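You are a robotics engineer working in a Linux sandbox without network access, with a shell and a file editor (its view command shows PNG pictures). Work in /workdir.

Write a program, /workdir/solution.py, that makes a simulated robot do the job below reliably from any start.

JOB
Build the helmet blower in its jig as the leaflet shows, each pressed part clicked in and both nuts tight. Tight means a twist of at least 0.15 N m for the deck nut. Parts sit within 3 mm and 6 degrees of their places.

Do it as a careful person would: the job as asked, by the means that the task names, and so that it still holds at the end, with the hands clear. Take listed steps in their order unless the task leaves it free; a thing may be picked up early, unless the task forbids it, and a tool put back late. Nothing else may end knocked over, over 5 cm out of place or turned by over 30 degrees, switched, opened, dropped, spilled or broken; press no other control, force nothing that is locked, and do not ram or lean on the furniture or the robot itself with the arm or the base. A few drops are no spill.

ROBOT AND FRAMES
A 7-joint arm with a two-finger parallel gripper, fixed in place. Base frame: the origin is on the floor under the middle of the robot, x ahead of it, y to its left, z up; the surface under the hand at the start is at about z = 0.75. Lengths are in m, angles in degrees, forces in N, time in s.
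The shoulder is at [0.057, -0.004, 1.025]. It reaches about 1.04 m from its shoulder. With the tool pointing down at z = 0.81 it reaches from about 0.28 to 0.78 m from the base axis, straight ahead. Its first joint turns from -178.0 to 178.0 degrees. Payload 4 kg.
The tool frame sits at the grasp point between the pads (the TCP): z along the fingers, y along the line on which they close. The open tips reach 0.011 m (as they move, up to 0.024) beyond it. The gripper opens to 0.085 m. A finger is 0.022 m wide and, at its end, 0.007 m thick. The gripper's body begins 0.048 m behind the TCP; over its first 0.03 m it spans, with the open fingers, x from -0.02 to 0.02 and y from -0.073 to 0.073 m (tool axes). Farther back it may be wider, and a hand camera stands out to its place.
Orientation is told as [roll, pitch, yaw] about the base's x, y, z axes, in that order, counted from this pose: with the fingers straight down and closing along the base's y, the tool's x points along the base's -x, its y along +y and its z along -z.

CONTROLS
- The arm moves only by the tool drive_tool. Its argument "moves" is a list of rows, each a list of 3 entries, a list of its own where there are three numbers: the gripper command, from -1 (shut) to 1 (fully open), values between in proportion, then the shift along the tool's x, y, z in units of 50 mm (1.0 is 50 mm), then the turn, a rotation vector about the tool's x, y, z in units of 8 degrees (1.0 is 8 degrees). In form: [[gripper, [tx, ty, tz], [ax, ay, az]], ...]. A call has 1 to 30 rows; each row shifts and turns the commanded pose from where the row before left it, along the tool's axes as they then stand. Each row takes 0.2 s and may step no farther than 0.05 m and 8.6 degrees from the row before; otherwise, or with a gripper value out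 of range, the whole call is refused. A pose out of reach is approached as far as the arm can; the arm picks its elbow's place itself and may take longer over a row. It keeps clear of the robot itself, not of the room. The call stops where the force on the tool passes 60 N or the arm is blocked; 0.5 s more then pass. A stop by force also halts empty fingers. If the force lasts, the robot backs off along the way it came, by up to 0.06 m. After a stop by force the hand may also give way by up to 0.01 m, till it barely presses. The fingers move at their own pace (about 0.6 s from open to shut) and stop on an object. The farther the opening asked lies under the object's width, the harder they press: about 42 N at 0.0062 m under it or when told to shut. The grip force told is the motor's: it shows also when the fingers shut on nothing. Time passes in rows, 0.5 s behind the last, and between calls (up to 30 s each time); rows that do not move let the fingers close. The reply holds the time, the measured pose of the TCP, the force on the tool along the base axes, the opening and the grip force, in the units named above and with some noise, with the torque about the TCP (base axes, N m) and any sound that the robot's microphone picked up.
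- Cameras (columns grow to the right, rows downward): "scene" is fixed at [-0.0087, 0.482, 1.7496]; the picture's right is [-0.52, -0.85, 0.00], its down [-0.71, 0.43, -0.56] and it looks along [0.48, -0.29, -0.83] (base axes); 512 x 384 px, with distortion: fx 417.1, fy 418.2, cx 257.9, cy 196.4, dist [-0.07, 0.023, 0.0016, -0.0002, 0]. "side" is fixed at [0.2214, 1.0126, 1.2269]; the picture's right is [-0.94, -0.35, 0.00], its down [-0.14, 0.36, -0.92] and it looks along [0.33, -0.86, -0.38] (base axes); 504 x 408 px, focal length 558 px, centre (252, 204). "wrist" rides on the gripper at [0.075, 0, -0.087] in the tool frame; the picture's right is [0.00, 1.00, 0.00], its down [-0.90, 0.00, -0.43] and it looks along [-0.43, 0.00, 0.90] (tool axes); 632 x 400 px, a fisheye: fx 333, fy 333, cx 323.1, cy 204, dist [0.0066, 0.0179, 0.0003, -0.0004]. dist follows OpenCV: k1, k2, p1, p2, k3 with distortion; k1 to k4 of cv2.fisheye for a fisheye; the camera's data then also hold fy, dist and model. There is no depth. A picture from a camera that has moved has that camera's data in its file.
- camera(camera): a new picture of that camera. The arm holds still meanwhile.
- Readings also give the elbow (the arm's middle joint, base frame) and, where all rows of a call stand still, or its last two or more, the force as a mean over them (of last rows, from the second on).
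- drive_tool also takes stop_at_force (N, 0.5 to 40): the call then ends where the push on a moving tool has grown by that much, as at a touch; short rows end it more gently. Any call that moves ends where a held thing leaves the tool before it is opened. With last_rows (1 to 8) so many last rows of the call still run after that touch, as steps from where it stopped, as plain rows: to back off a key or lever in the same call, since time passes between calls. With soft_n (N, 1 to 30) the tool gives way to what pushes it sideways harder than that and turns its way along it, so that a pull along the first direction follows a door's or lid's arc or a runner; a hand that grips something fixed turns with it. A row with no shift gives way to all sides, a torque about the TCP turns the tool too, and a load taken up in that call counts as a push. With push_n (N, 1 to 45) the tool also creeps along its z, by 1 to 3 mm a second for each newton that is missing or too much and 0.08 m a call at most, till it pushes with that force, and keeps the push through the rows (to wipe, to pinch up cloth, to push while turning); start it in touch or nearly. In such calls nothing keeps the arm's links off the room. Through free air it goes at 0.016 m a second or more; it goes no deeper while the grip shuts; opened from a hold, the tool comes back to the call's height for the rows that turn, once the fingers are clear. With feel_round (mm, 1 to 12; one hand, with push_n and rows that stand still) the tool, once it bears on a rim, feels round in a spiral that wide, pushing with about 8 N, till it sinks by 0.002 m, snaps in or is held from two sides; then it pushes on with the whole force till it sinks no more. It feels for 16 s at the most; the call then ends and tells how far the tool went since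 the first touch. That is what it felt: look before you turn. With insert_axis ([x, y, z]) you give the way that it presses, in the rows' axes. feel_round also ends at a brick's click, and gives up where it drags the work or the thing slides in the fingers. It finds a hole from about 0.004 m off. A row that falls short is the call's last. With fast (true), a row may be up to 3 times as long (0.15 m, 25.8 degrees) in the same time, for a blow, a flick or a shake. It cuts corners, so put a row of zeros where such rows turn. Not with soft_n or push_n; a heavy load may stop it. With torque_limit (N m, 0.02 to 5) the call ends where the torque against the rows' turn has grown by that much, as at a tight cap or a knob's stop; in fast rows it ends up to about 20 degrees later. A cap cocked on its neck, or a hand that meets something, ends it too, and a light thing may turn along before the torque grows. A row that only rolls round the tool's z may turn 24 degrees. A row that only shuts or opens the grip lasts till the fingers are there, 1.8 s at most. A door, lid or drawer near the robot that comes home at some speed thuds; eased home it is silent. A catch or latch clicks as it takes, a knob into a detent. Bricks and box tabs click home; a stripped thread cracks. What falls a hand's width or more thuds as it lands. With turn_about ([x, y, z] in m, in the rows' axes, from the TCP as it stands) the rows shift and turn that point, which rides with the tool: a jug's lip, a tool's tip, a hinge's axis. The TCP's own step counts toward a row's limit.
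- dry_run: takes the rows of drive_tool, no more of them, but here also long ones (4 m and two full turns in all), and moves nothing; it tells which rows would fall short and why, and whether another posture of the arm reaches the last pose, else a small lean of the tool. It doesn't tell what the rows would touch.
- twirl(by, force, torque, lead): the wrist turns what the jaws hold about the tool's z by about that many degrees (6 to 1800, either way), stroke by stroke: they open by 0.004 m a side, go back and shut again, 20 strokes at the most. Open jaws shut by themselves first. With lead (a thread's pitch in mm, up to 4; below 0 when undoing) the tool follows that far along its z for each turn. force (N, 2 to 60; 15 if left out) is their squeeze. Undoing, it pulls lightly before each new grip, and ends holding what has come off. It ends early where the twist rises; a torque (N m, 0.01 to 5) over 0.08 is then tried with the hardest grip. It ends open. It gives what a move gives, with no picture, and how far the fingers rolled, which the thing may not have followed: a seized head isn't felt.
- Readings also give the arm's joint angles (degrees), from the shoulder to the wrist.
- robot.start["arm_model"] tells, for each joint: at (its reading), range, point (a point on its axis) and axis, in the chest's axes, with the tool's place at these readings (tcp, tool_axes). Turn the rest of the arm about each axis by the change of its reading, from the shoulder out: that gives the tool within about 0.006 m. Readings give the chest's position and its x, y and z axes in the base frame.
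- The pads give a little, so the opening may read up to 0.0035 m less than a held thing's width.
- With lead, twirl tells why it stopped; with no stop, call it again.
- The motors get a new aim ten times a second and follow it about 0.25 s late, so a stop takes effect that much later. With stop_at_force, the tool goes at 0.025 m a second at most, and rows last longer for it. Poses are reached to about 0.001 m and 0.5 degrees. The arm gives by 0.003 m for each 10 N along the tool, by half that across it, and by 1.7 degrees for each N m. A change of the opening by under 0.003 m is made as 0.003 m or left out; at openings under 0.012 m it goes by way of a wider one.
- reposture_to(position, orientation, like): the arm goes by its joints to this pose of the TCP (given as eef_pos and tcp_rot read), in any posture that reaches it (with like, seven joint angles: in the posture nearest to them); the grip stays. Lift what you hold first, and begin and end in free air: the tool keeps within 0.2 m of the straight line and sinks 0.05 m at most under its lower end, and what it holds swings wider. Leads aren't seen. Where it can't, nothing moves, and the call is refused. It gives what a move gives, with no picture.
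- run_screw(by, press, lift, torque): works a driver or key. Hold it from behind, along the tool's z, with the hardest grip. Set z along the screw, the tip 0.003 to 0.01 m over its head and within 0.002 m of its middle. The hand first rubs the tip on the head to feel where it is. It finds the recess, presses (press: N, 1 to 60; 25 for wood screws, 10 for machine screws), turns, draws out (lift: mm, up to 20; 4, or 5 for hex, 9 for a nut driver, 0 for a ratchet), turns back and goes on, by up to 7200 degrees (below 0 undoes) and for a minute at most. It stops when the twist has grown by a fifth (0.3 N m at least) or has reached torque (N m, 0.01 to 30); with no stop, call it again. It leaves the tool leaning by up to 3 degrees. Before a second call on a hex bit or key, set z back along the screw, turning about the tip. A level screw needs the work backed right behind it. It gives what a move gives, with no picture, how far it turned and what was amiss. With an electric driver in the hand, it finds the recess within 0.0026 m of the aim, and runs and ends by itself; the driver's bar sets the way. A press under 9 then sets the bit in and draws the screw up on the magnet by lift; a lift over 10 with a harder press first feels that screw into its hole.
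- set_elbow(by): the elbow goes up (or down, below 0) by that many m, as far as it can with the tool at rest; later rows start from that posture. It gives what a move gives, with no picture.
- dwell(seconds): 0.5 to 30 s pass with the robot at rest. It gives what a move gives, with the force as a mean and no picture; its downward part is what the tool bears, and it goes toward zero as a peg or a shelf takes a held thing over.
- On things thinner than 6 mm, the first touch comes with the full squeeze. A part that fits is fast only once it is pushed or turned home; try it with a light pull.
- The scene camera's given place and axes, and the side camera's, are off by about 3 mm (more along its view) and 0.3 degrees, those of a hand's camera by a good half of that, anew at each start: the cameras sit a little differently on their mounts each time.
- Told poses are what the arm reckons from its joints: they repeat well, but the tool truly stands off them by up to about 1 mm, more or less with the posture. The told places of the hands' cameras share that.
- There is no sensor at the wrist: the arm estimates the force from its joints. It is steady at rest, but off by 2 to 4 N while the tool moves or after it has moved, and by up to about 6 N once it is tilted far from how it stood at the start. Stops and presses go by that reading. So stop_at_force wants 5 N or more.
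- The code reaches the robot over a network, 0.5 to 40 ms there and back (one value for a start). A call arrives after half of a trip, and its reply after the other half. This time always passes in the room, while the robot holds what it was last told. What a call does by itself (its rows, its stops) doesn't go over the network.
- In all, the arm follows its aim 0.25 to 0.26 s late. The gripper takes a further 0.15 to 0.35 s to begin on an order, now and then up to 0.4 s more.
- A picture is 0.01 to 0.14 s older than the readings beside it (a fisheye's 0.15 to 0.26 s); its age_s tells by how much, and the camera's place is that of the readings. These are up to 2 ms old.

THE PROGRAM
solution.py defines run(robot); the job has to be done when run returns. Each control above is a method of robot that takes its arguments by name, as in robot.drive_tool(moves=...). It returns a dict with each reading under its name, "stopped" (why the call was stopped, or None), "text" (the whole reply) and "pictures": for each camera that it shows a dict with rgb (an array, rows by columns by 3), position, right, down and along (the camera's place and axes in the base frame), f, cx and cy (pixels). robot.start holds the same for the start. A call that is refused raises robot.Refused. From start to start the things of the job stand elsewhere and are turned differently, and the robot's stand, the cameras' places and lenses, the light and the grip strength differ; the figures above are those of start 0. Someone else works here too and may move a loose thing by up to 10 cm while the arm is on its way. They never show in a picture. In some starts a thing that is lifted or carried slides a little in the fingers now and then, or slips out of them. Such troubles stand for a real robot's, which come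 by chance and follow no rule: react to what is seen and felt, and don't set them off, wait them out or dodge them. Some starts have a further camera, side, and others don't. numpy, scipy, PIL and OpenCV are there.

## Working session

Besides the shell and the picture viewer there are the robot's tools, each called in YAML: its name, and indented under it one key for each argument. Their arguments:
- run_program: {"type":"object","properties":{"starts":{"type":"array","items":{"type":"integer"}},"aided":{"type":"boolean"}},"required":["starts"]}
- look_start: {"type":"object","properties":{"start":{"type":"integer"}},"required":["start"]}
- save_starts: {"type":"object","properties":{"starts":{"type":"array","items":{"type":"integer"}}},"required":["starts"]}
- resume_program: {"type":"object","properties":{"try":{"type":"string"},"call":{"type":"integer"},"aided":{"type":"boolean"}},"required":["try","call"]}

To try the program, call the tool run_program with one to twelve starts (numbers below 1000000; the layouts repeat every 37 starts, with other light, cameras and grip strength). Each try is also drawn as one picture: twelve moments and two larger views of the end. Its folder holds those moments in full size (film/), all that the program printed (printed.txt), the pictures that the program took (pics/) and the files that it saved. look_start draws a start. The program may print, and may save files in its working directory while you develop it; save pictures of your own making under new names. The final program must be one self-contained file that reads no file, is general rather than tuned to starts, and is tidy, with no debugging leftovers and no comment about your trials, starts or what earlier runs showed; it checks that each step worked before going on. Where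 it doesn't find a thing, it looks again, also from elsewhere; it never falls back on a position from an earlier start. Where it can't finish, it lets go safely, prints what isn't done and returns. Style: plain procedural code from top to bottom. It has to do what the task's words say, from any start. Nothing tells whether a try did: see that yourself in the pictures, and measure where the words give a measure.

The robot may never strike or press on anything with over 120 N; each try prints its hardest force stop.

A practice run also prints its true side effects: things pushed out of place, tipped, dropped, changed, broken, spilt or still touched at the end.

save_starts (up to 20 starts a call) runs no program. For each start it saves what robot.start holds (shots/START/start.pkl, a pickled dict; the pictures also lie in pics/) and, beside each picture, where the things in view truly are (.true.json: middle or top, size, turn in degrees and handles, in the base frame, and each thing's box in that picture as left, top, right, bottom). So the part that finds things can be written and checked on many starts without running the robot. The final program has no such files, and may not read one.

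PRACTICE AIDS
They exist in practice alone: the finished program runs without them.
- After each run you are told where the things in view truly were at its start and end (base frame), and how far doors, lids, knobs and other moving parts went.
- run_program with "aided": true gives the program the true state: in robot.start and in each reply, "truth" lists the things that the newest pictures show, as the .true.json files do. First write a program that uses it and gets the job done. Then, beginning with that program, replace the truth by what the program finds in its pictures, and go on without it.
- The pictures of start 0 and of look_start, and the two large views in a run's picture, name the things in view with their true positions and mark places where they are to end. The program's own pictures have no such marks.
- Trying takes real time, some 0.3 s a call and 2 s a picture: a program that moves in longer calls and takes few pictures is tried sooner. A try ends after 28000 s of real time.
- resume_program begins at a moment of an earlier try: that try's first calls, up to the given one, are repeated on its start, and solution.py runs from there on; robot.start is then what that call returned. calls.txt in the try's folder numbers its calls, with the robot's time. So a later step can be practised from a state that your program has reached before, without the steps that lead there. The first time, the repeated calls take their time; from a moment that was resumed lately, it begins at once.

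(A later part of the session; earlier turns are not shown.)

```bash
cd /workdir
for s in 39 45; do echo == $s; n=$(grep -m1 TROUBLE runs/011_start$s/log.txt | sed 's/^\[\([0-9]*\).*/\1/'); sed -n "$((n-7)),$((n+3))p" runs/011_start$s/calls_full.txt | cut -c1-420; done
```

```text
== 39
58 drive_tool {'moves': 3} 131.4 [0.4186, -0.4617, 0.7957] [-0.3, 0.4, 104.6] [1.2, 0.0, 8.6] [0.0, 0.23, 0.09] 0.0295 24.2 [-50.5, 51.0, 3.5, 74.8, -3.5, 53.8, -20.6] | mean force: [1.19, 0.09, 8.71]
59 drive_tool {'moves': 3} 133.3 [0.4186, -0.4617, 0.7958] [-0.3, 0.4, 104.6] [1.1, -0.2, 0.2] [-0.02, 0.23, 0.08] 0.0396 0.1 [-50.5, 51.0, 3.5, 74.9, -3.5, 53.8, -20.7] | mean force: [1.13, -0.33, 0.27]
60 drive_tool {'moves': 6} 135.1 [0.4175, -0.46, 0.8298] [0.2, 0.2, 105.1] [1.3, -2.1, -0.4] [0.35, 0.35, 0.08] 0.0396 0.2 [-50.2, 48.3, 3.9, 73.4, -3.1, 58.3, -20.5] | mean force: [0.92, -2.24, -0.24]
61 drive_tool {'moves': 1} 135.8 [0.4168, -0.4589, 0.8245] [0.6, -0.1, 105.6] [1.0, -1.9, 0.9] [0.21, 0.19, 0.01] 0.0396 0.0 [-49.9, 48.8, 4.0, 73.4, -2.9, 58.2, -20.4] | 
62 camera {'camera': 'wrist'}  | taken
63 drive_tool {'moves': 3} 137.4 [0.4168, -0.4589, 0.8246] [0.6, -0.1, 105.6] [1.0, -2.0, 0.8] [0.21, 0.19, 0.01] 0.0607 0.1 [-49.9, 48.8, 4.0, 73.4, -2.9, 58.2, -20.4] | mean force: [1.23, -1.91, 0.82]
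64 drive_tool {'moves': 12} 140.6 [0.2201, -0.5961, 0.8205] [0.3, -0.3, 75.1] [-0.3, -1.9, 0.5] [0.48, 0.03, 0.04] 0.0607 0.1 [-69.7, 53.9, 11.7, 63.8, -10.4, 63.7, -23.5] | mean force: [-0.41, -1.53, -0.46]
65 drive_tool {'moves': 1} 141.3 [0.2206, -0.5965, 0.8156] [0.8, -0.2, 75.6] [-0.5, -1.9, 2.1] [0.24, 0.04, 0.17] 0.0607 0.1 [-69.4, 54.4, 11.9, 63.5, -10.1, 63.6, -23.4] | 
66 drive_tool {'moves': 3} 142.4 [0.2207, -0.5962, 0.8152] [0.8, -0.2, 75.6] [-0.6, -1.8, 2.1] [0.23, 0.03, 0.17] 0.0607 0.1 [-69.4, 54.5, 11.9, 63.5, -10.1, 63.5, -23.4] | mean force: [-0.46, -1.81, 1.98]
67 drive_tool {'moves': 4} 143.7 [0.2206, -0.5968, 0.8455] [0.8, -0.2, 75.6] [0.4, -4.9, -0.5] [0.76, 0.2, -0.02] 0.0607 0.1 [-69.3, 52.5, 12.2, 61.7, -9.9, 67.3, -23.6] | 
68 drive_tool {'moves': 1} 144.5 [0.2217, -0.5976, 0.8407] [1.3, -0.2, 76.1] [0.1, -3.7, -0.5] [0.42, 0.13, 0.07] 0.0607 0.0 [-69.0, 53.1, 12.3, 61.3, -9.5, 67.2, -23.6] | 
== 45
177 drive_tool {'moves': 3} 338.2 [0.4397, -0.3825, 0.805] [0.3, -5.2, 134.9] [-0.5, -5.6, 12.5] [0.01, -0.47, -0.01] 0.0221 28.8 [-39.7, 48.8, 10.0, 78.5, -8.2, 58.6, 6.2] | mean force: [-0.6, -5.62, 12.7]
178 drive_tool {'moves': 3} 340.2 [0.4396, -0.3824, 0.8052] [0.3, -5.1, 134.9] [-1.8, -1.3, 1.2] [0.14, -0.33, 0.03] 0.032 0.1 [-39.7, 48.7, 10.0, 78.8, -8.2, 58.4, 6.3] | mean force: [-1.74, -1.34, 1.35]
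179 drive_tool {'moves': 8} 342.3 [0.4384, -0.3789, 0.8576] [0.1, -6.5, 135.0] [-1.3, -0.8, -0.5] [0.13, -0.11, -0.15] 0.032 0.0 [-39.6, 45.1, 10.4, 75.2, -7.6, 66.8, 5.8] | mean force: [-1.31, -0.71, -0.45]
180 drive_tool {'moves': 1} 343.1 [0.4364, -0.3751, 0.8504] [-0.2, -7.6, 135.0] [-1.5, -0.4, 1.4] [0.17, -0.32, -0.04] 0.032 0.0 [-39.8, 45.9, 10.2, 75.2, -7.8, 67.2, 5.9] | 
181 camera {'camera': 'wrist'}  | taken
182 drive_tool {'moves': 3} 344.7 [0.4371, -0.3751, 0.8503] [-0.3, -7.6, 135.0] [-1.6, -0.4, 1.1] [0.13, -0.25, -0.08] 0.0598 0.0 [-39.7, 46.0, 10.2, 75.0, -7.9, 67.3, 5.9] | mean force: [-1.59, -0.36, 1.19]
183 drive_tool {'moves': 11} 347.6 [0.2518, -0.5501, 0.8179] [0.3, -1.2, 109.5] [0.4, -0.8, 0.9] [0.23, 0.03, 0.09] 0.0598 0.0 [-62.6, 50.5, 16.0, 72.4, -13.8, 60.2, 9.7] | mean force: [0.29, -0.83, 0.59]
184 drive_tool {'moves': 1} 348.4 [0.251, -0.5468, 0.8096] [0.4, -2.3, 109.5] [-0.4, -0.1, 1.9] [0.16, -0.01, -0.19] 0.0598 0.1 [-62.6, 51.5, 16.0, 72.2, -13.8, 60.5, 9.6] | 
185 drive_tool {'moves': 3} 349.5 [0.251, -0.5467, 0.8098] [0.4, -2.3, 109.5] [-0.4, -0.2, 2.0] [0.17, -0.01, -0.19] 0.0598 0.1 [-62.6, 51.4, 16.0, 72.2, -13.8, 60.5, 9.6] | mean force: [-0.42, -0.1, 1.96]
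186 drive_tool {'moves': 4} 350.8 [0.2508, -0.5467, 0.8397] [0.4, -2.3, 109.5] [0.0, -0.9, 0.0] [0.28, -0.01, -0.21] 0.0598 0.0 [-62.4, 49.2, 16.5, 70.8, -13.2, 64.1, 9.2] | 
187 drive_tool {'moves': 1} 351.5 [0.2499, -0.543, 0.8315] [0.6, -3.4, 109.5] [-0.8, -1.9, 0.0] [0.26, -0.13, -0.14] 0.0598 0.1 [-62.4, 50.1, 16.4, 70.5, -13.1, 64.5, 9.0] | 
```

```bash
cd /workdir && for s in 38 43; do echo == $s; n=$(grep -m1 "TROUBLE the hand can" runs/011_start$s/log.txt | sed 's/^\[\([0-9]*\).*/\1/'); sed -n "$((n-6)),$((n+3))p" runs/011_start$s/calls_full.txt | cut -c1-400; done
```

```text
== 38
310 camera {'camera': 'wrist'}  | taken
311 drive_tool {'moves': 2} 541.4 [0.4193, -0.3924, 0.8571] [0.0, -0.2, 89.8] [-0.2, 0.0, -0.1] [-0.06, -0.06, 0.04] 0.0204 22.2 [-76.2, 53.8, -56.4, 82.5, 46.0, 68.5, -76.5] | 
312 drive_tool {'moves': 7, 'stop_at_force': 6} 542.9 [0.4196, -0.3926, 0.856] [0.0, -0.2, 89.8] [-0.5, 0.4, 1.1] [-0.1, -0.06, 0.06] 0.0204 22.3 [-76.1, 53.9, -56.2, 82.5, 45.9, 68.4, -76.4] | stopped in row 5: the force on the tool changed by as much as was asked; the commanded pose now lies on the row's line, as far along as the tool got
313 drive_tool {'moves': 2, 'push_n': 8, 'feel_round': 2.5, 'insert_axis': [0.0034906514152237326, -2.168404344971009e-19, 0.9999939076577904]} 560.0 [0.4173, -0.3929, 0.8503] [0.0, -0.2, 91.1] [-1.6, 6.8, 7.7] [0.07, 0.13, 0.24] 0.0204 22.2 [-74.9, 52.4, -52.1, 83.2, 43.1, 65.7, -73.2] | mean force: [-0.17, 0.62, 7.79] ; the tool went since the first touch: [-0.0022, -0.0001, -0.0055]
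314 drive_tool {'moves': 3} 561.8 [0.4173, -0.3928, 0.8503] [0.0, -0.2, 91.1] [0.5, 0.5, 0.6] [-0.09, 0.06, 0.29] 0.0295 0.1 [-74.9, 52.4, -52.0, 83.3, 43.1, 65.7, -73.2] | mean force: [0.62, 0.46, 0.64]
315 drive_tool {'moves': 22} 566.7 [0.4177, -0.3967, 0.8469] [0.2, -0.1, -109.8] [0.8, -0.4, -0.4] [0.0, 0.02, 0.02] 0.0295 0.1 [-81.8, 67.4, -78.7, 82.8, 66.1, 82.2, 73.0] | 
316 drive_tool {'moves': 1} 567.4 [0.4175, -0.4005, 0.842] [0.2, 0.0, -110.8] [0.6, -0.5, 0.0] [-0.06, 0.21, 0.05] 0.0295 0.1 [-81.9, 68.2, -78.8, 82.5, 66.8, 82.3, 72.3] | 
317 drive_tool {'moves': 3} 568.5 [0.4175, -0.4006, 0.8424] [0.2, -0.1, -110.8] [0.6, -0.4, 0.0] [-0.05, 0.2, 0.05] 0.0295 0.1 [-81.9, 68.1, -78.8, 82.5, 66.8, 82.3, 72.2] | mean force: [0.6, -0.39, 0.02]
318 drive_tool {'moves': 4} 569.9 [0.4175, -0.4006, 0.8736] [0.2, -0.1, -110.8] [0.7, 0.0, -0.3] [-0.01, 0.18, 0.11] 0.0295 0.2 [-81.8, 65.4, -79.9, 80.6, 64.2, 84.7, 73.8] | 
319 drive_tool {'moves': 1} 570.6 [0.4175, -0.4041, 0.8691] [0.2, -0.1, -111.8] [1.2, -0.4, 0.5] [0.01, 0.28, 0.1] 0.0295 0.1 [-81.8, 65.8, -79.4, 80.2, 64.4, 84.4, 73.2] | 
== 43
270 camera {'camera': 'wrist'}  | taken
271 drive_tool {'moves': 2} 476.3 [0.6231, -0.1834, 0.857] [0.0, -0.1, 135.0] [-2.1, -0.3, -1.2] [-0.08, -0.37, 0.03] 0.0216 35.7 [-13.6, 47.8, 9.3, 69.1, -7.7, 63.8, -21.7] | 
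272 drive_tool {'moves': 6, 'stop_at_force': 6} 477.9 [0.6229, -0.1834, 0.8556] [0.0, -0.1, 135.0] [-2.8, 0.5, -1.1] [-0.21, -0.38, 0.1] 0.0216 36.6 [-13.6, 47.9, 9.3, 69.2, -7.7, 63.6, -21.7] | stopped in row 5: the force on the tool changed by as much as was asked; the commanded pose now lies on the row's line, as far along as the tool got
273 drive_tool {'moves': 2, 'push_n': 8, 'feel_round': 2.5, 'insert_axis': [0.0017453283658983088, -0.0, 0.9999984769132877]} 495.1 [0.6214, -0.1818, 0.8509] [0.1, 0.8, 134.6] [-1.5, -2.7, 9.6] [-0.26, -0.36, 0.0] 0.0216 36.1 [-12.9, 47.4, 9.7, 71.2, -7.6, 61.3, -22.3] | mean force: [-1.97, 0.57, 5.77] ; the tool went since the first touch: [-0.0019, 0.0019, -0.0047]
274 drive_tool {'moves': 3} 497.0 [0.6214, -0.1818, 0.8509] [0.1, 0.8, 134.6] [-2.6, 2.2, -0.2] [-0.18, -0.33, -0.02] 0.0284 0.0 [-12.9, 47.4, 9.7, 71.2, -7.6, 61.3, -22.3] | mean force: [-2.59, 2.12, -0.02]
275 drive_tool {'moves': 20} 501.6 [0.6186, -0.1763, 0.8434] [-0.7, 0.5, -78.5] [-0.8, 2.9, -0.5] [-0.26, -0.31, -0.14] 0.0284 0.1 [-30.4, 51.5, -26.4, 69.6, 22.5, 64.7, 104.4] | 
276 drive_tool {'moves': 1} 502.3 [0.6179, -0.1748, 0.8418] [-0.8, 0.7, -78.3] [-1.1, -1.7, 5.9] [-0.41, -0.57, -0.13] 0.0288 0.1 [-30.4, 51.6, -26.5, 69.7, 22.4, 64.6, 104.5] | 
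277 drive_tool {'moves': 3} 503.4 [0.6179, -0.1747, 0.8417] [-0.7, 0.7, -78.3] [-1.1, -1.5, 5.4] [-0.4, -0.57, -0.12] 0.0288 0.1 [-30.4, 51.6, -26.4, 69.8, 22.4, 64.5, 104.5] | mean force: [-1.05, -1.61, 5.59]
278 drive_tool {'moves': 4} 504.7 [0.6161, -0.1708, 0.8665] [-1.2, 1.3, -78.0] [-1.4, 1.5, -1.1] [-0.27, -0.15, -0.03] 0.0284 0.0 [-30.4, 50.1, -27.2, 67.9, 21.4, 68.4, 105.3] | 
279 drive_tool {'moves': 1} 505.5 [0.6141, -0.1651, 0.8589] [-1.8, 2.1, -77.5] [0.3, 2.7, 0.0] [-0.28, 0.19, -0.01] 0.0284 0.0 [-30.2, 50.8, -27.3, 68.2, 21.2, 68.4, 105.5] | 
```

```bash
cd /workdir && wc -l src/* dev/*.py && ls runs | tail -30
```

```text
   195 src/10_geometry.py
   131 src/20_models.py
   134 src/30_arm.py
   196 src/40_vision.py
    53 src/45_search.py
   226 src/47_detect.py
    84 src/50_travel.py
    68 src/60_survey.py
   180 src/65_plan.py
   192 src/70_handle.py
   115 src/75_fit.py
   122 src/90_job.py
     6 dev/build.py
    15 dev/core.py
    26 dev/data.py
    39 dev/geo.py
    39 dev/hand0.py
    33 dev/jig0.py
    33 dev/lib0.py
    14 dev/m1.py
    23 dev/m2.py
    25 dev/m3.py
    73 dev/measure.py
    14 dev/mont.py
    19 dev/t1.py
     7 dev/t2.py
    16 dev/t3.py
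    32 dev/t4.py
     8 dev/t5.py
    17 dev/t6.py
    21 dev/w_fmt.py
    24 dev/w_log.py
    78 dev/x_press.py
    11 dev/x_survey.py
  2269 total
007_start10
007_start23
007_start7
008_start0
008_start1
008_start10
008_start11
008_start15
008_start19
008_start22
008_start26
008_start29
008_start30
008_start32
008_start4
009_start11
009_start16
010_start11
011_start38
011_start39
011_start40
011_start41
011_start42
011_start43
011_start45
011_start46
011_start47
011_start49
011_start50
011_start67
```

```bash
cd /workdir && cat src/10_geometry.py src/20_models.py src/30_arm.py
```

```text
import functools
import itertools
import types

import cv2
import numpy as np
from scipy.spatial.transform import Rotation

MM = 0.001
UP = np.array([0.0, 0.0, 1.0])
BENCH_HEIGHT = 0.75


# ---------------------------------------------------------------- poses (4 x 4, base frame, m)

def pose(p=(0, 0, 0), R=None):
    T = np.eye(4)
    T[:3, 3] = p
    if R is not None:
        T[:3, :3] = R
    return T


def shift(x=0.0, y=0.0, z=0.0):
    return pose((x, y, z))


def turn(axis, degrees):
    """A turn about 'x', 'y' or 'z'."""
    T = np.eye(4)
    i, j = {"x": (1, 2), "y": (2, 0), "z": (0, 1)}[axis]
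    T[i, i] = T[j, j] = np.cos(np.radians(degrees))
    T[j, i] = np.sin(np.radians(degrees))
    T[i, j] = -T[j, i]
    return T


def twist(v):
    """The pose of a shift (m) and a rotation vector (radians)."""
    return pose(v[:3], Rotation.from_rotvec(v[3:]).as_matrix())


def untwist(T):
    return np.r_[T[:3, 3], Rotation.from_matrix(T[:3, :3]).as_rotvec()]


def inv(T):
    return pose(-T[:3, :3].T @ T[:3, 3], T[:3, :3].T)


def apply(T, points):
    return np.asarray(points) @ T[:3, :3].T + T[:3, 3]


def norm(v):
    return np.sqrt(np.sum(np.square(v), axis=-1))


def unit(v):
    return v / (norm(v)[..., None] + 1e-12)


def wrap(degrees):
    return (degrees + 180.0) % 360.0 - 180.0


def heading(v):
    return np.degrees(np.arctan2(v[1], v[0]))


def angle_between(a, b):
    return np.degrees(np.arccos(np.clip(np.dot(unit(a), unit(b)), -1, 1)))


# ---------------------------------------------------------------- shapes

def box(dx, dy, z0, z1, at=(0, 0), corner=0.0, wall=0.0):
    """An upright prism with rounded corners, hollow if it has a wall. Sizes are given in mm."""
    return np.array([at[0], at[1], z0, z1, dx / 2, dy / 2, corner, wall]) * MM


def rod(diameter, z0, z1, at=(0, 0), wall=0.0):
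    return box(diameter, diameter, z0, z1, at, diameter / 2, wall)


def outline(prism, inset, step):
    """Points round a prism's section, and the outward normals there."""
    x, y, _, _, hx, hy, corner, _ = prism
    r = max(corner - inset, 0.0)
    a, b = hx - inset - r, hy - inset - r
    points, normals = [], []
    for quarter, (sx, sy) in enumerate(((1, 1), (-1, 1), (-1, -1), (1, -1))):
        n = int(np.ceil(r * np.pi / 2 / step)) + 1 if r > 1e-6 else 0
        angles = (quarter + (np.arange(n) + 0.5) / max(n, 1)) * np.pi / 2
        arc = np.c_[np.cos(angles), np.sin(angles)]
        points.append([x + sx * a, y + sy * b] + r * arc)
        normals.append(arc)
        side = np.array([(0, 1), (-1, 0), (0, -1), (1, 0)][quarter], float)
        half, out = (a, b + r) if quarter % 2 == 0 else (b, a + r)
        n = int(round(2 * half / step))
        along = ((np.arange(n) + 0.5) / max(n, 1) * 2 - 1) * half
        points.append([x, y] + side * out + along[:, None] * [-side[1], side[0]])
        normals.append(np.tile(side, (n, 1)))
    return np.vstack(points), np.vstack(normals)


def section_distance(prism, x, y):
    """Signed distance in the plane from a prism's outer outline."""
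    qx = np.abs(x - prism[0]) - prism[4] + prism[6]
    qy = np.abs(y - prism[1]) - prism[5] + prism[6]
    return np.hypot(np.maximum(qx, 0), np.maximum(qy, 0)) + np.minimum(np.maximum(qx, qy), 0) - prism[6]


def distance(solids, points):
    """Signed distance of points from a set of prisms, in the prisms' frame."""
    best = np.full(points.shape[:-1], np.inf)
    for prism in solids:
        d = section_distance(prism, points[..., 0], points[..., 1])
        if prism[7]:
            d = np.abs(d + prism[7] / 2) - prism[7] / 2
        h = np.maximum(prism[2] - points[..., 2], points[..., 2] - prism[3])
        best = np.minimum(best, np.hypot(np.maximum(d, 0), np.maximum(h, 0)) + np.minimum(np.maximum(d, h), 0))
    return best


def hidden(solids, points, eye, margin=-0.15 * MM):
    """Which points the prisms hide from the eye; all in the prisms' frame."""
    out = np.zeros(len(points), bool)
    if not len(solids) or not len(points):
        return out
    way = eye - points
    way[np.abs(way) < 1e-9] = 1e-9
    s = np.asarray(solids)
    low = np.c_[s[:, 0] - s[:, 4], s[:, 1] - s[:, 5], s[:, 2]] - margin
    high = np.c_[s[:, 0] + s[:, 4], s[:, 1] + s[:, 5], s[:, 3]] + margin
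    ta, tb = (low[:, None] - points) / way, (high[:, None] - points) / way
    t0 = np.maximum(np.minimum(ta, tb).max(2), 0)
    t1 = np.minimum(np.maximum(ta, tb).min(2), 1)
    k, i = np.nonzero(t0 < t1)
    t = t0[k, i] + np.linspace(0, 1, 7)[:, None] * (t1[k, i] - t0[k, i])
    d = section_distance(s[k].T, points[i, 0] + t * way[i, 0], points[i, 1] + t * way[i, 1])
    out[i[(d.min(0) < margin) & ((s[k, 7] == 0) | (d.max(0) > -s[k, 7] - margin))]] = True
    return out


def line_samples(a, b, step):
    n = max(1, int(round(norm(b - a) / step)))
    points = a + ((np.arange(n) + 0.5) / n)[:, None] * (b - a)
    return points, np.tile(unit(b - a), (n, 1))


def shape(drawn, holes=(), lines=(), plain=(), bulk=(), step=2.0):
    """A thing's model. drawn: prisms whose edges show; holes: rims on a face; lines: further edges (mm);
    plain: prisms that hide things but show no edges; bulk: prisms that only the hand has to keep clear of."""
    step *= MM
    edges = [line_samples(np.array(a) * MM, np.array(b) * MM, step) for a, b in lines]
    rims = [(p, 0.0, p[2:4]) for p in drawn] + [(p, p[7], p[2:4]) for p in drawn if p[7]]
    for prism, inset, heights in rims + [(p, 0.0, p[3:4]) for p in holes]:
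        xy, n = outline(prism, inset, step)
        for z in heights:
            edges.append((np.c_[xy, np.full(len(xy), z)], np.c_[-n[:, 1], n[:, 0], np.zeros(len(xy))]))
        if prism[6] <= inset and len(heights) == 2:
            for sx, sy in itertools.product((-1, 1), repeat=2):
                c = prism[:2] + [sx * (prism[4] - inset), sy * (prism[5] - inset)]
                edges.append(line_samples(np.r_[c, prism[2]], np.r_[c, prism[3]], step))
    room = list(drawn) + list(plain) + list(bulk)
    skin = []
    for prism in room:
        xy = outline(prism, 0.0, max(4 * MM, prism[4] / 8))[0]
        for z in np.linspace(prism[2], prism[3], 2 + int((prism[3] - prism[2]) / 0.012)):
            skin.append(np.c_[xy, np.full(len(xy), z)])
    skin = np.vstack(skin)
    middle = (skin.min(0) + skin.max(0)) / 2
    weight = np.average([[0, 0, p[2:4].mean()] for p in room], 0, [p[4] * p[5] * (p[3] - p[2]) for p in room])
    return dict(points=np.vstack([e[0] for e in edges]), tangents=np.vstack([e[1] for e in edges]),
                rounded=[p for p in drawn if p[6] > 0], solids=list(drawn) + list(plain), room=room,
                step=step, skin=skin, middle=middle, weight=weight, reach=norm(skin - middle).max())


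def visible_edges(model, eye):
    """The points and tangents of the edges and outlines that an eye sees, in the model's frame."""
    edges = [(model["points"], model["tangents"])]
    for x, y, z0, z1, hx, hy, r, _ in model["rounded"]:
        for sx, sy in itertools.product((-1, 1), repeat=2):
            cx, cy = x + sx * (hx - r), y + sy * (hy - r)
            far = np.hypot(eye[0] - cx, eye[1] - cy)
            if far > r * 1.05:
                for side in (-1, 1):
                    a = np.arctan2(eye[1] - cy, eye[0] - cx) + side * np.arccos(r / far)
                    if np.cos(a) * sx > 0 and np.sin(a) * sy > 0:
                        c = [cx + r * np.cos(a), cy + r * np.sin(a)]
                        edges.append(line_samples(np.array(c + [z0]), np.array(c + [z1]), model["step"]))
    points, tangents = np.vstack([e[0] for e in edges]), np.vstack([e[1] for e in edges])
    keep = ~hidden(model["solids"], points, eye) & (np.abs((unit(eye - points) * tangents).sum(1)) < 0.97)
    return points[keep], tangents[keep]


# ---------------------------------------------------------------- the parts (mm, z up from the foot)

def strokes(corners, copies=1):
    """The lines through these corners, repeated round the z axis."""
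    lines = []
    for k in range(copies):
        c = apply(turn("z", 360 / copies * k), corners)
        lines += list(zip(c, c[1:]))
    return lines


FAN_BLADES = strokes([(9, 3.1, 1.4), (27.1, 3.1, 1.4), (27.1, -3.1, 9.9), (9, -3.1, 9.9)], 7)
GUARD_RIBS = [line for y in (-1.7, 1.7) for line in strokes(
    [(25.6 * np.cos(a), y, 18.8 + 16.2 * np.sin(a)) for a in np.radians([10, 30, 45, 60, 75])], 8)]
FILTER_PANELS = strokes([(6, -31, 4), (6, 31, 4), (6, 31, 44), (6, -31, 44), (6, -31, 4)], 2)

CORNERS = [(70, 47), (-70, 47), (70, -47), (-70, -47)]
STUDS = [(52, 0), (-52, 0)]
SLOTS = [(71, 0), (-71, 0)]
TIMER_AT, CUTOUT_AT = (30, -44), (-30, -44)
FLOOR, RIM, DECK_TOP = 4.0, 18.0, 62.0

SHAPES = {
    "base": shape([box(170, 124.2, 0, RIM, corner=12.5, wall=3.3), rod(37, FLOOR, 11.8, wall=3.3),
                   box(27.8, 25.8, FLOOR, 11.8, TIMER_AT, wall=2.55), box(29.7, 19.8, FLOOR, 11.8, CUTOUT_AT, wall=2.55)]
                  + [box(17.9, 75.8, FLOOR, 16, at, wall=2.55) for at in SLOTS]
                  + [rod(5.5, FLOOR, 71, at) for at in STUDS]
                  + [box(101.5, 9.6, 0, 11.6, (0, y)) for y in (-65.7, 65.7)]
                  + [box(9.6, 31.8, 0, 11.6, (x, 0)) for x in (-90.7, 90.7)],
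                  plain=[box(169, 123, 0, FLOOR, corner=12.5)], step=3.5),
    "motor": shape([rod(29.2, 0, 28), rod(5, 28, 41.5)], step=1.5),
    "fan": shape([rod(18, 0, 20.3)], lines=FAN_BLADES, plain=[rod(16, 20, 21.5)], bulk=[rod(54.5, 0.5, 10.5)], step=1.5),
    "filter": shape([box(12, 70, 0, 48)], lines=FILTER_PANELS),
    "timer": shape([box(21.4, 19.6, 0, 39.8), rod(5.8, 39.8, 68.8)], step=1.5),
    "cutout": shape([box(23.4, 13.6, 0, 27.7)], step=1.5),
    "deck": shape([box(170.3, 124.2, 0, 44, corner=12.6), rod(50, 44, 59, wall=4.1)]
                  + [rod(6.6, 44, 53, at) for at in CORNERS],
                  holes=[rod(6.2, 0, 44, at) for at in STUDS] + [rod(6.6, 0, 44, TIMER_AT), rod(31, 0, 44)], step=3.0),
    "nut": shape([rod(22, 0, 12)], holes=[rod(5.2, 0, 12), rod(5.2, 0, 0)], step=1.2),
    "wheel": shape([rod(22.9, 0, 10.2)], holes=[rod(19.9, 0, 13.7)], plain=[rod(19.5, 10, 13.6)], step=1.2),
    "heater": shape([rod(41.5, 0, 30, wall=6.2)], step=1.5),
    "duct": shape([rod(57, 0, 90, wall=3.25)]),
    "guard": shape([rod(56.6, 7.7, 18.8, wall=7), rod(49.4, 0, 7.7, wall=3.4)], lines=GUARD_RIBS,
                   plain=[rod(43.4, 2, 17, wall=0.9)], bulk=[rod(48, 18, 27), rod(36, 27, 33), rod(20, 33, 36.5)], step=1.5),
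    "prop": shape([rod(13.1, 0, 71), rod(17.6, 75.5, 80.4)], holes=[rod(10, 0, 85.2)],
                  plain=[rod(13, 71, 82), rod(9.5, 82, 85)], step=1.5),
}

# Each kind's hue (degrees; None for greys), the turn about its axis after which it looks the same (0: any),
# whether it is the same upside down, and the ways it may rest: the usual ones, then those after a fall.
UPRIGHT, FLAT, EDGE, INVERTED = np.eye(4), turn("y", 90) @ turn("z", 90), turn("y", 90), turn("y", 180)
KINDS = {name: types.SimpleNamespace(hue=hue, spin=spin, flips=flips, rests=rests) for name, hue, spin, flips, *rests in (
    ("deck", None, 360, False, [UPRIGHT]),
    ("duct", 182, 0, True, [UPRIGHT, FLAT]),
    ("prop", 48, 0, False, [UPRIGHT], [FLAT]),
    ("filter", None, 180, True, [UPRIGHT, EDGE], [FLAT]),
    ("heater", None, 0, True, [UPRIGHT], [FLAT]),
    ("guard", None, 45, False, [UPRIGHT]),
    ("fan", None, 360 / 7, False, [UPRIGHT], [INVERTED]),
    ("timer", 222, 180, False, [UPRIGHT, FLAT, EDGE]),
    ("cutout", 0, 180, True, [UPRIGHT, FLAT, EDGE]),
    ("wheel", 24, 0, False, [UPRIGHT], [FLAT, INVERTED]),
    ("motor", None, 0, False, [UPRIGHT, FLAT]),
    ("nut", None, 0, True, [UPRIGHT], [FLAT]))}

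# The bench round the jig, in the jig's frame: x along the mat, y away from the robot, z up from the mat.
MAT = box(882, 165, -6, 0)
BENCH = [(np.eye(4), shape([MAT], plain=[box(1250, 460, -40, -6, (0, -95)), box(1250, 500, -40, -12, (0, 385))], step=5)),
         (np.eye(4), shape([box(17.6, 75.8, 0, 9.5, (x, 40), wall=2.5) for x in (135, 180)], step=5)),
         (shift(-0.408, 0.102, -0.006) @ turn("x", -30), shape([box(430, 10, 0, 310, (0, 5))], step=20)),
         (np.eye(4), shape([rod(76, -10, 52, (205, 158)), box(50, 60, -10, 22, (265, 150)),
                            box(100, 180, -10, 4, (330, 185)), box(230, 180, -10, 12, (530, 200)),
                            rod(290, -10, 290, (215, 385)), box(150, 200, -10, 140, (-75, 390)),
                            box(260, 260, -10, 200, (540, 410))], step=20))]


# ---------------------------------------------------------------- the hand (tool frame)

WIDEST = 0.085
CAMERA_AT = np.array([0.075, 0.0, -0.087])


def fingertip(opening):
    """How far the tips stand out beyond the TCP at this opening."""
    return np.sqrt(0.0575 ** 2 - (opening / 2 - 0.0057) ** 2) - 0.033


def link(a, b, width, thickness):
    d = b - a
    return (shift(0, *a * MM) @ turn("x", -np.degrees(np.arctan2(*d))),
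            [box(width, thickness, -0.3 * thickness, norm(d) + 0.3 * thickness)])


def fingers(opening):
    """The two finger linkages as (pose, prisms)."""
    half, tip = opening / MM / 2, fingertip(opening) / MM
    root, pivot = np.array([13.2, -77.5]), np.array([half + 7.5, tip - 44.5])
    swing = np.arctan2(37, 44) - np.arctan2(*(pivot - root))
    outer = pivot + [18, -6.5]
    crank = np.array([30.6, -83.5]) + 31.7 * np.array([np.cos(swing - 0.12), np.sin(swing - 0.12)])
    out = [(np.eye(4), [box(22, 7, tip - 37.5, tip, (0, s * (half + 3.5))) for s in (1, -1)]
            + [box(15, 7, tip - 42, tip - 10, (0, s * (half + 10))) for s in (1, -1)])]
    for m in (np.array([1, 1]), np.array([-1, 1])):
        out += [link(m * pivot, m * outer, 27, 12), link(m * root, m * pivot, 39, 12), link(m * outer, m * crank, 27, 11)]
    return out


HAND_BODY = [(np.eye(4), [box(28, 40, -100, -49), box(32, 80, -100, -62), rod(76, -140, -100),
                          box(24, 30, -122, -83, (-41, 0)), box(50, 96, -166, -141, (55, 0)), rod(92, -320, -140)]),
             (pose(CAMERA_AT) @ turn("y", -25.5), [box(28, 28, -27, 1)])]


def surface(bodies, step):
    """Points on the sides and lower ends of the hand's prisms."""
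    out = []
    for T, prisms in bodies:
        for p in prisms:
            xy = np.vstack([outline(p, 0.0, step)[0], p[:2] + (p[4:6] - 0.3 * p[6]) * [(1, 1), (1, -1), (-1, 1), (-1, -1)]])
            out += [apply(T, np.c_[xy, np.full(len(xy), z)]) for z in np.linspace(p[2], p[3], 2 + int((p[3] - p[2]) / step))]
            for inset in np.arange(step, min(p[4:6]), step):
                xy = outline(p, inset, step)[0]
                out.append(apply(T, np.c_[xy, np.full(len(xy), p[3])]))
    return np.vstack(out)


@functools.lru_cache(maxsize=None)
def hand_points(opening_mm):
    linkage = fingers(opening_mm * MM)
    return np.vstack([surface(linkage[:1], 3 * MM), surface(linkage[1:], 6 * MM), surface(HAND_BODY, 10 * MM)])


# ---------------------------------------------------------------- the arm

# What the program knows: the last reading, the commanded pose and opening, the jig, the parts, what is held.
S = types.SimpleNamespace()
DOWN = pose(R=np.diag([-1.0, 1.0, -1.0]))


class Trouble(Exception):
    """A step went wrong in a way that asks for a new look and another try."""


class Stuck(Exception):
    """The job can not go on."""


def take_reading(reply):
    S.reply = reply
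    S.tool = pose(reply["eef_pos"], Rotation.from_euler("xyz", reply["tcp_rot"], degrees=True).as_matrix()) @ DOWN
    S.width = reply["gripper_width"]
    S.clicked = S.clicked or "snap" in reply["text"] or "click" in reply["text"]
    return reply


def begin(robot):
    S.robot, S.clicked = robot, False
    take_reading(robot.start)
    S.aim, S.opening = S.tool, WIDEST
    arm = robot.start["arm_model"]
    point = np.array(arm["point"])
    S.shoulder = np.r_[point[0, :2], point[1, 2]] + robot.start["chest position"]
    S.upper_arm, S.forearm = norm(point[3] - point[1]), norm(point[5] - point[3])
    S.hand_length = norm(arm["tcp"] - point[5])
    S.mount = np.eye(4)
    S.jig, S.parts, S.held, S.hold, S.mistaken = None, [], None, None, []


def azimuth(p):
    return heading(p[:2] - S.shoulder[:2])


def lean_and_wrist(T):
    """A tool pose as its lean from straight down (a rotation vector) and the wrist's turn in degrees,
    which is 0 with the camera on the side away from the robot."""
    axis = np.cross(-UP, T[:3, 2])
    lean = unit(axis) * np.arctan2(norm(axis), -T[2, 2])
    level = Rotation.from_rotvec(-lean).apply(T[:3, 0])
    return lean, wrap(heading(level) - azimuth(T[:3, 3]))


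def tool_at(p, wrist=0.0, lean=(0.0, 0.0, 0.0)):
    p = np.asarray(p, float)
    return twist(np.r_[p, lean]) @ turn("z", azimuth(p) + wrist + 180) @ DOWN


def strain(T):
    """0 for an easy pose of the arm, growing toward its limits, infinite beyond them."""
    to_wrist = T[:3, 3] - S.hand_length * T[:3, 2] - S.shoulder
    d, flat = norm(to_wrist), norm(to_wrist[:2])
    longest = S.upper_arm + S.forearm - 0.012
    if not 0.29 < d < longest or flat < 0.22:
        return np.inf
    droop = np.arccos((S.forearm ** 2 + d * d - S.upper_arm ** 2) / (2 * S.forearm * d))
    slope = np.arctan2(to_wrist[2], flat) - droop
    bend = angle_between(np.r_[to_wrist[:2] / flat * np.cos(slope), np.sin(slope)], T[:3, 2])
    lean, wrist = lean_and_wrist(T)
    widest = 165 - 0.8 * np.degrees(norm(lean))
    if bend > 110 or abs(wrist) > widest:
        return np.inf
    return (wrist / widest) ** 4 + max(0.0, d - longest + 0.02) / 0.02 + max(0.0, bend - 95) / 15


def between(a, b, step, spin):
    """Poses from a to b: a straight line, with the wrist turning the way that its joint allows."""
    (lean_a, wrist_a), (lean_b, wrist_b) = lean_and_wrist(a), lean_and_wrist(b)
    if abs(wrist_a - wrist_b) > 340:
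        wrist_b = wrist_a + wrap(wrist_b - wrist_a)
    yaw_a = azimuth(a[:3, 3]) + wrist_a
    yaw = wrap(azimuth(b[:3, 3]) - azimuth(a[:3, 3])) + wrist_b - wrist_a
    whole = np.degrees(norm(lean_b - lean_a)) + abs(yaw)
    n = max(1, int(np.ceil(max(norm(b[:3, 3] - a[:3, 3]) / step, whole / spin))))
    return [twist(np.r_[a[:3, 3] + f * (b[:3, 3] - a[:3, 3]), lean_a + f * (lean_b - lean_a)])
            @ turn("z", yaw_a + f * yaw + 180) @ DOWN for f in np.arange(1, n + 1) / n]


def row(step=np.eye(4)):
    v = untwist(step)
    return [float(np.clip(2 * S.opening / WIDEST - 1, -1, 1)), (v[:3] / 0.05).tolist(), (np.degrees(v[3:]) / 8).tolist()]


def drive(path, **options):
    """One call through these poses. Returns whether it ran to its end."""
    reply = take_reading(S.robot.drive_tool(moves=[row(inv(a) @ b) for a, b in zip([S.aim] + path, path)], **options))
    whole = not reply["stopped"] and "out of reach" not in reply["text"]
    S.aim = path[-1] if whole and "push_n" not in options else S.tool
    return whole


def move(*goals, step=0.045, settle=0, **options):
    """Drives through the goals in turn. Returns whether the tool got there unhindered."""
    path = [S.aim]
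    for goal in goals:
        path += between(path[-1], goal, step, 8.0)
    path += [path[-1]] * settle
    for i in range(1, len(path), 30):
        if not drive(path[i:i + 30], **options):
            return False
        miss = untwist(inv(S.aim) @ S.tool)
        if norm(miss[:3]) > 0.004 or norm(miss[3:]) > 0.04:
            drive([S.aim @ twist(miss * min(1.0, 0.045 / norm(miss[:3]), 0.14 / norm(miss[3:])))])
            return False
        S.aim = S.aim @ twist(0.25 * miss)
    return True


def lean_toward(goal, step=0.0025):
    """Aims at a pose beyond what is in the way, so that the arm's own give makes the push."""
    return drive(between(S.aim, goal, step, 8.0) + [goal] * 2)


def roll(degrees, **options):
    """Turns the tool about its own axis."""
    n = int(np.ceil(abs(degrees) / 23.9))
    return drive([S.aim @ turn("z", degrees * k / n) for k in range(1, n + 1)], **options)


def set_opening(opening):
    S.opening = min(max(opening, 0.0), WIDEST)
    drive([S.aim] * 3)


def raised(T, height):
    return shift(0, 0, height) @ T
```

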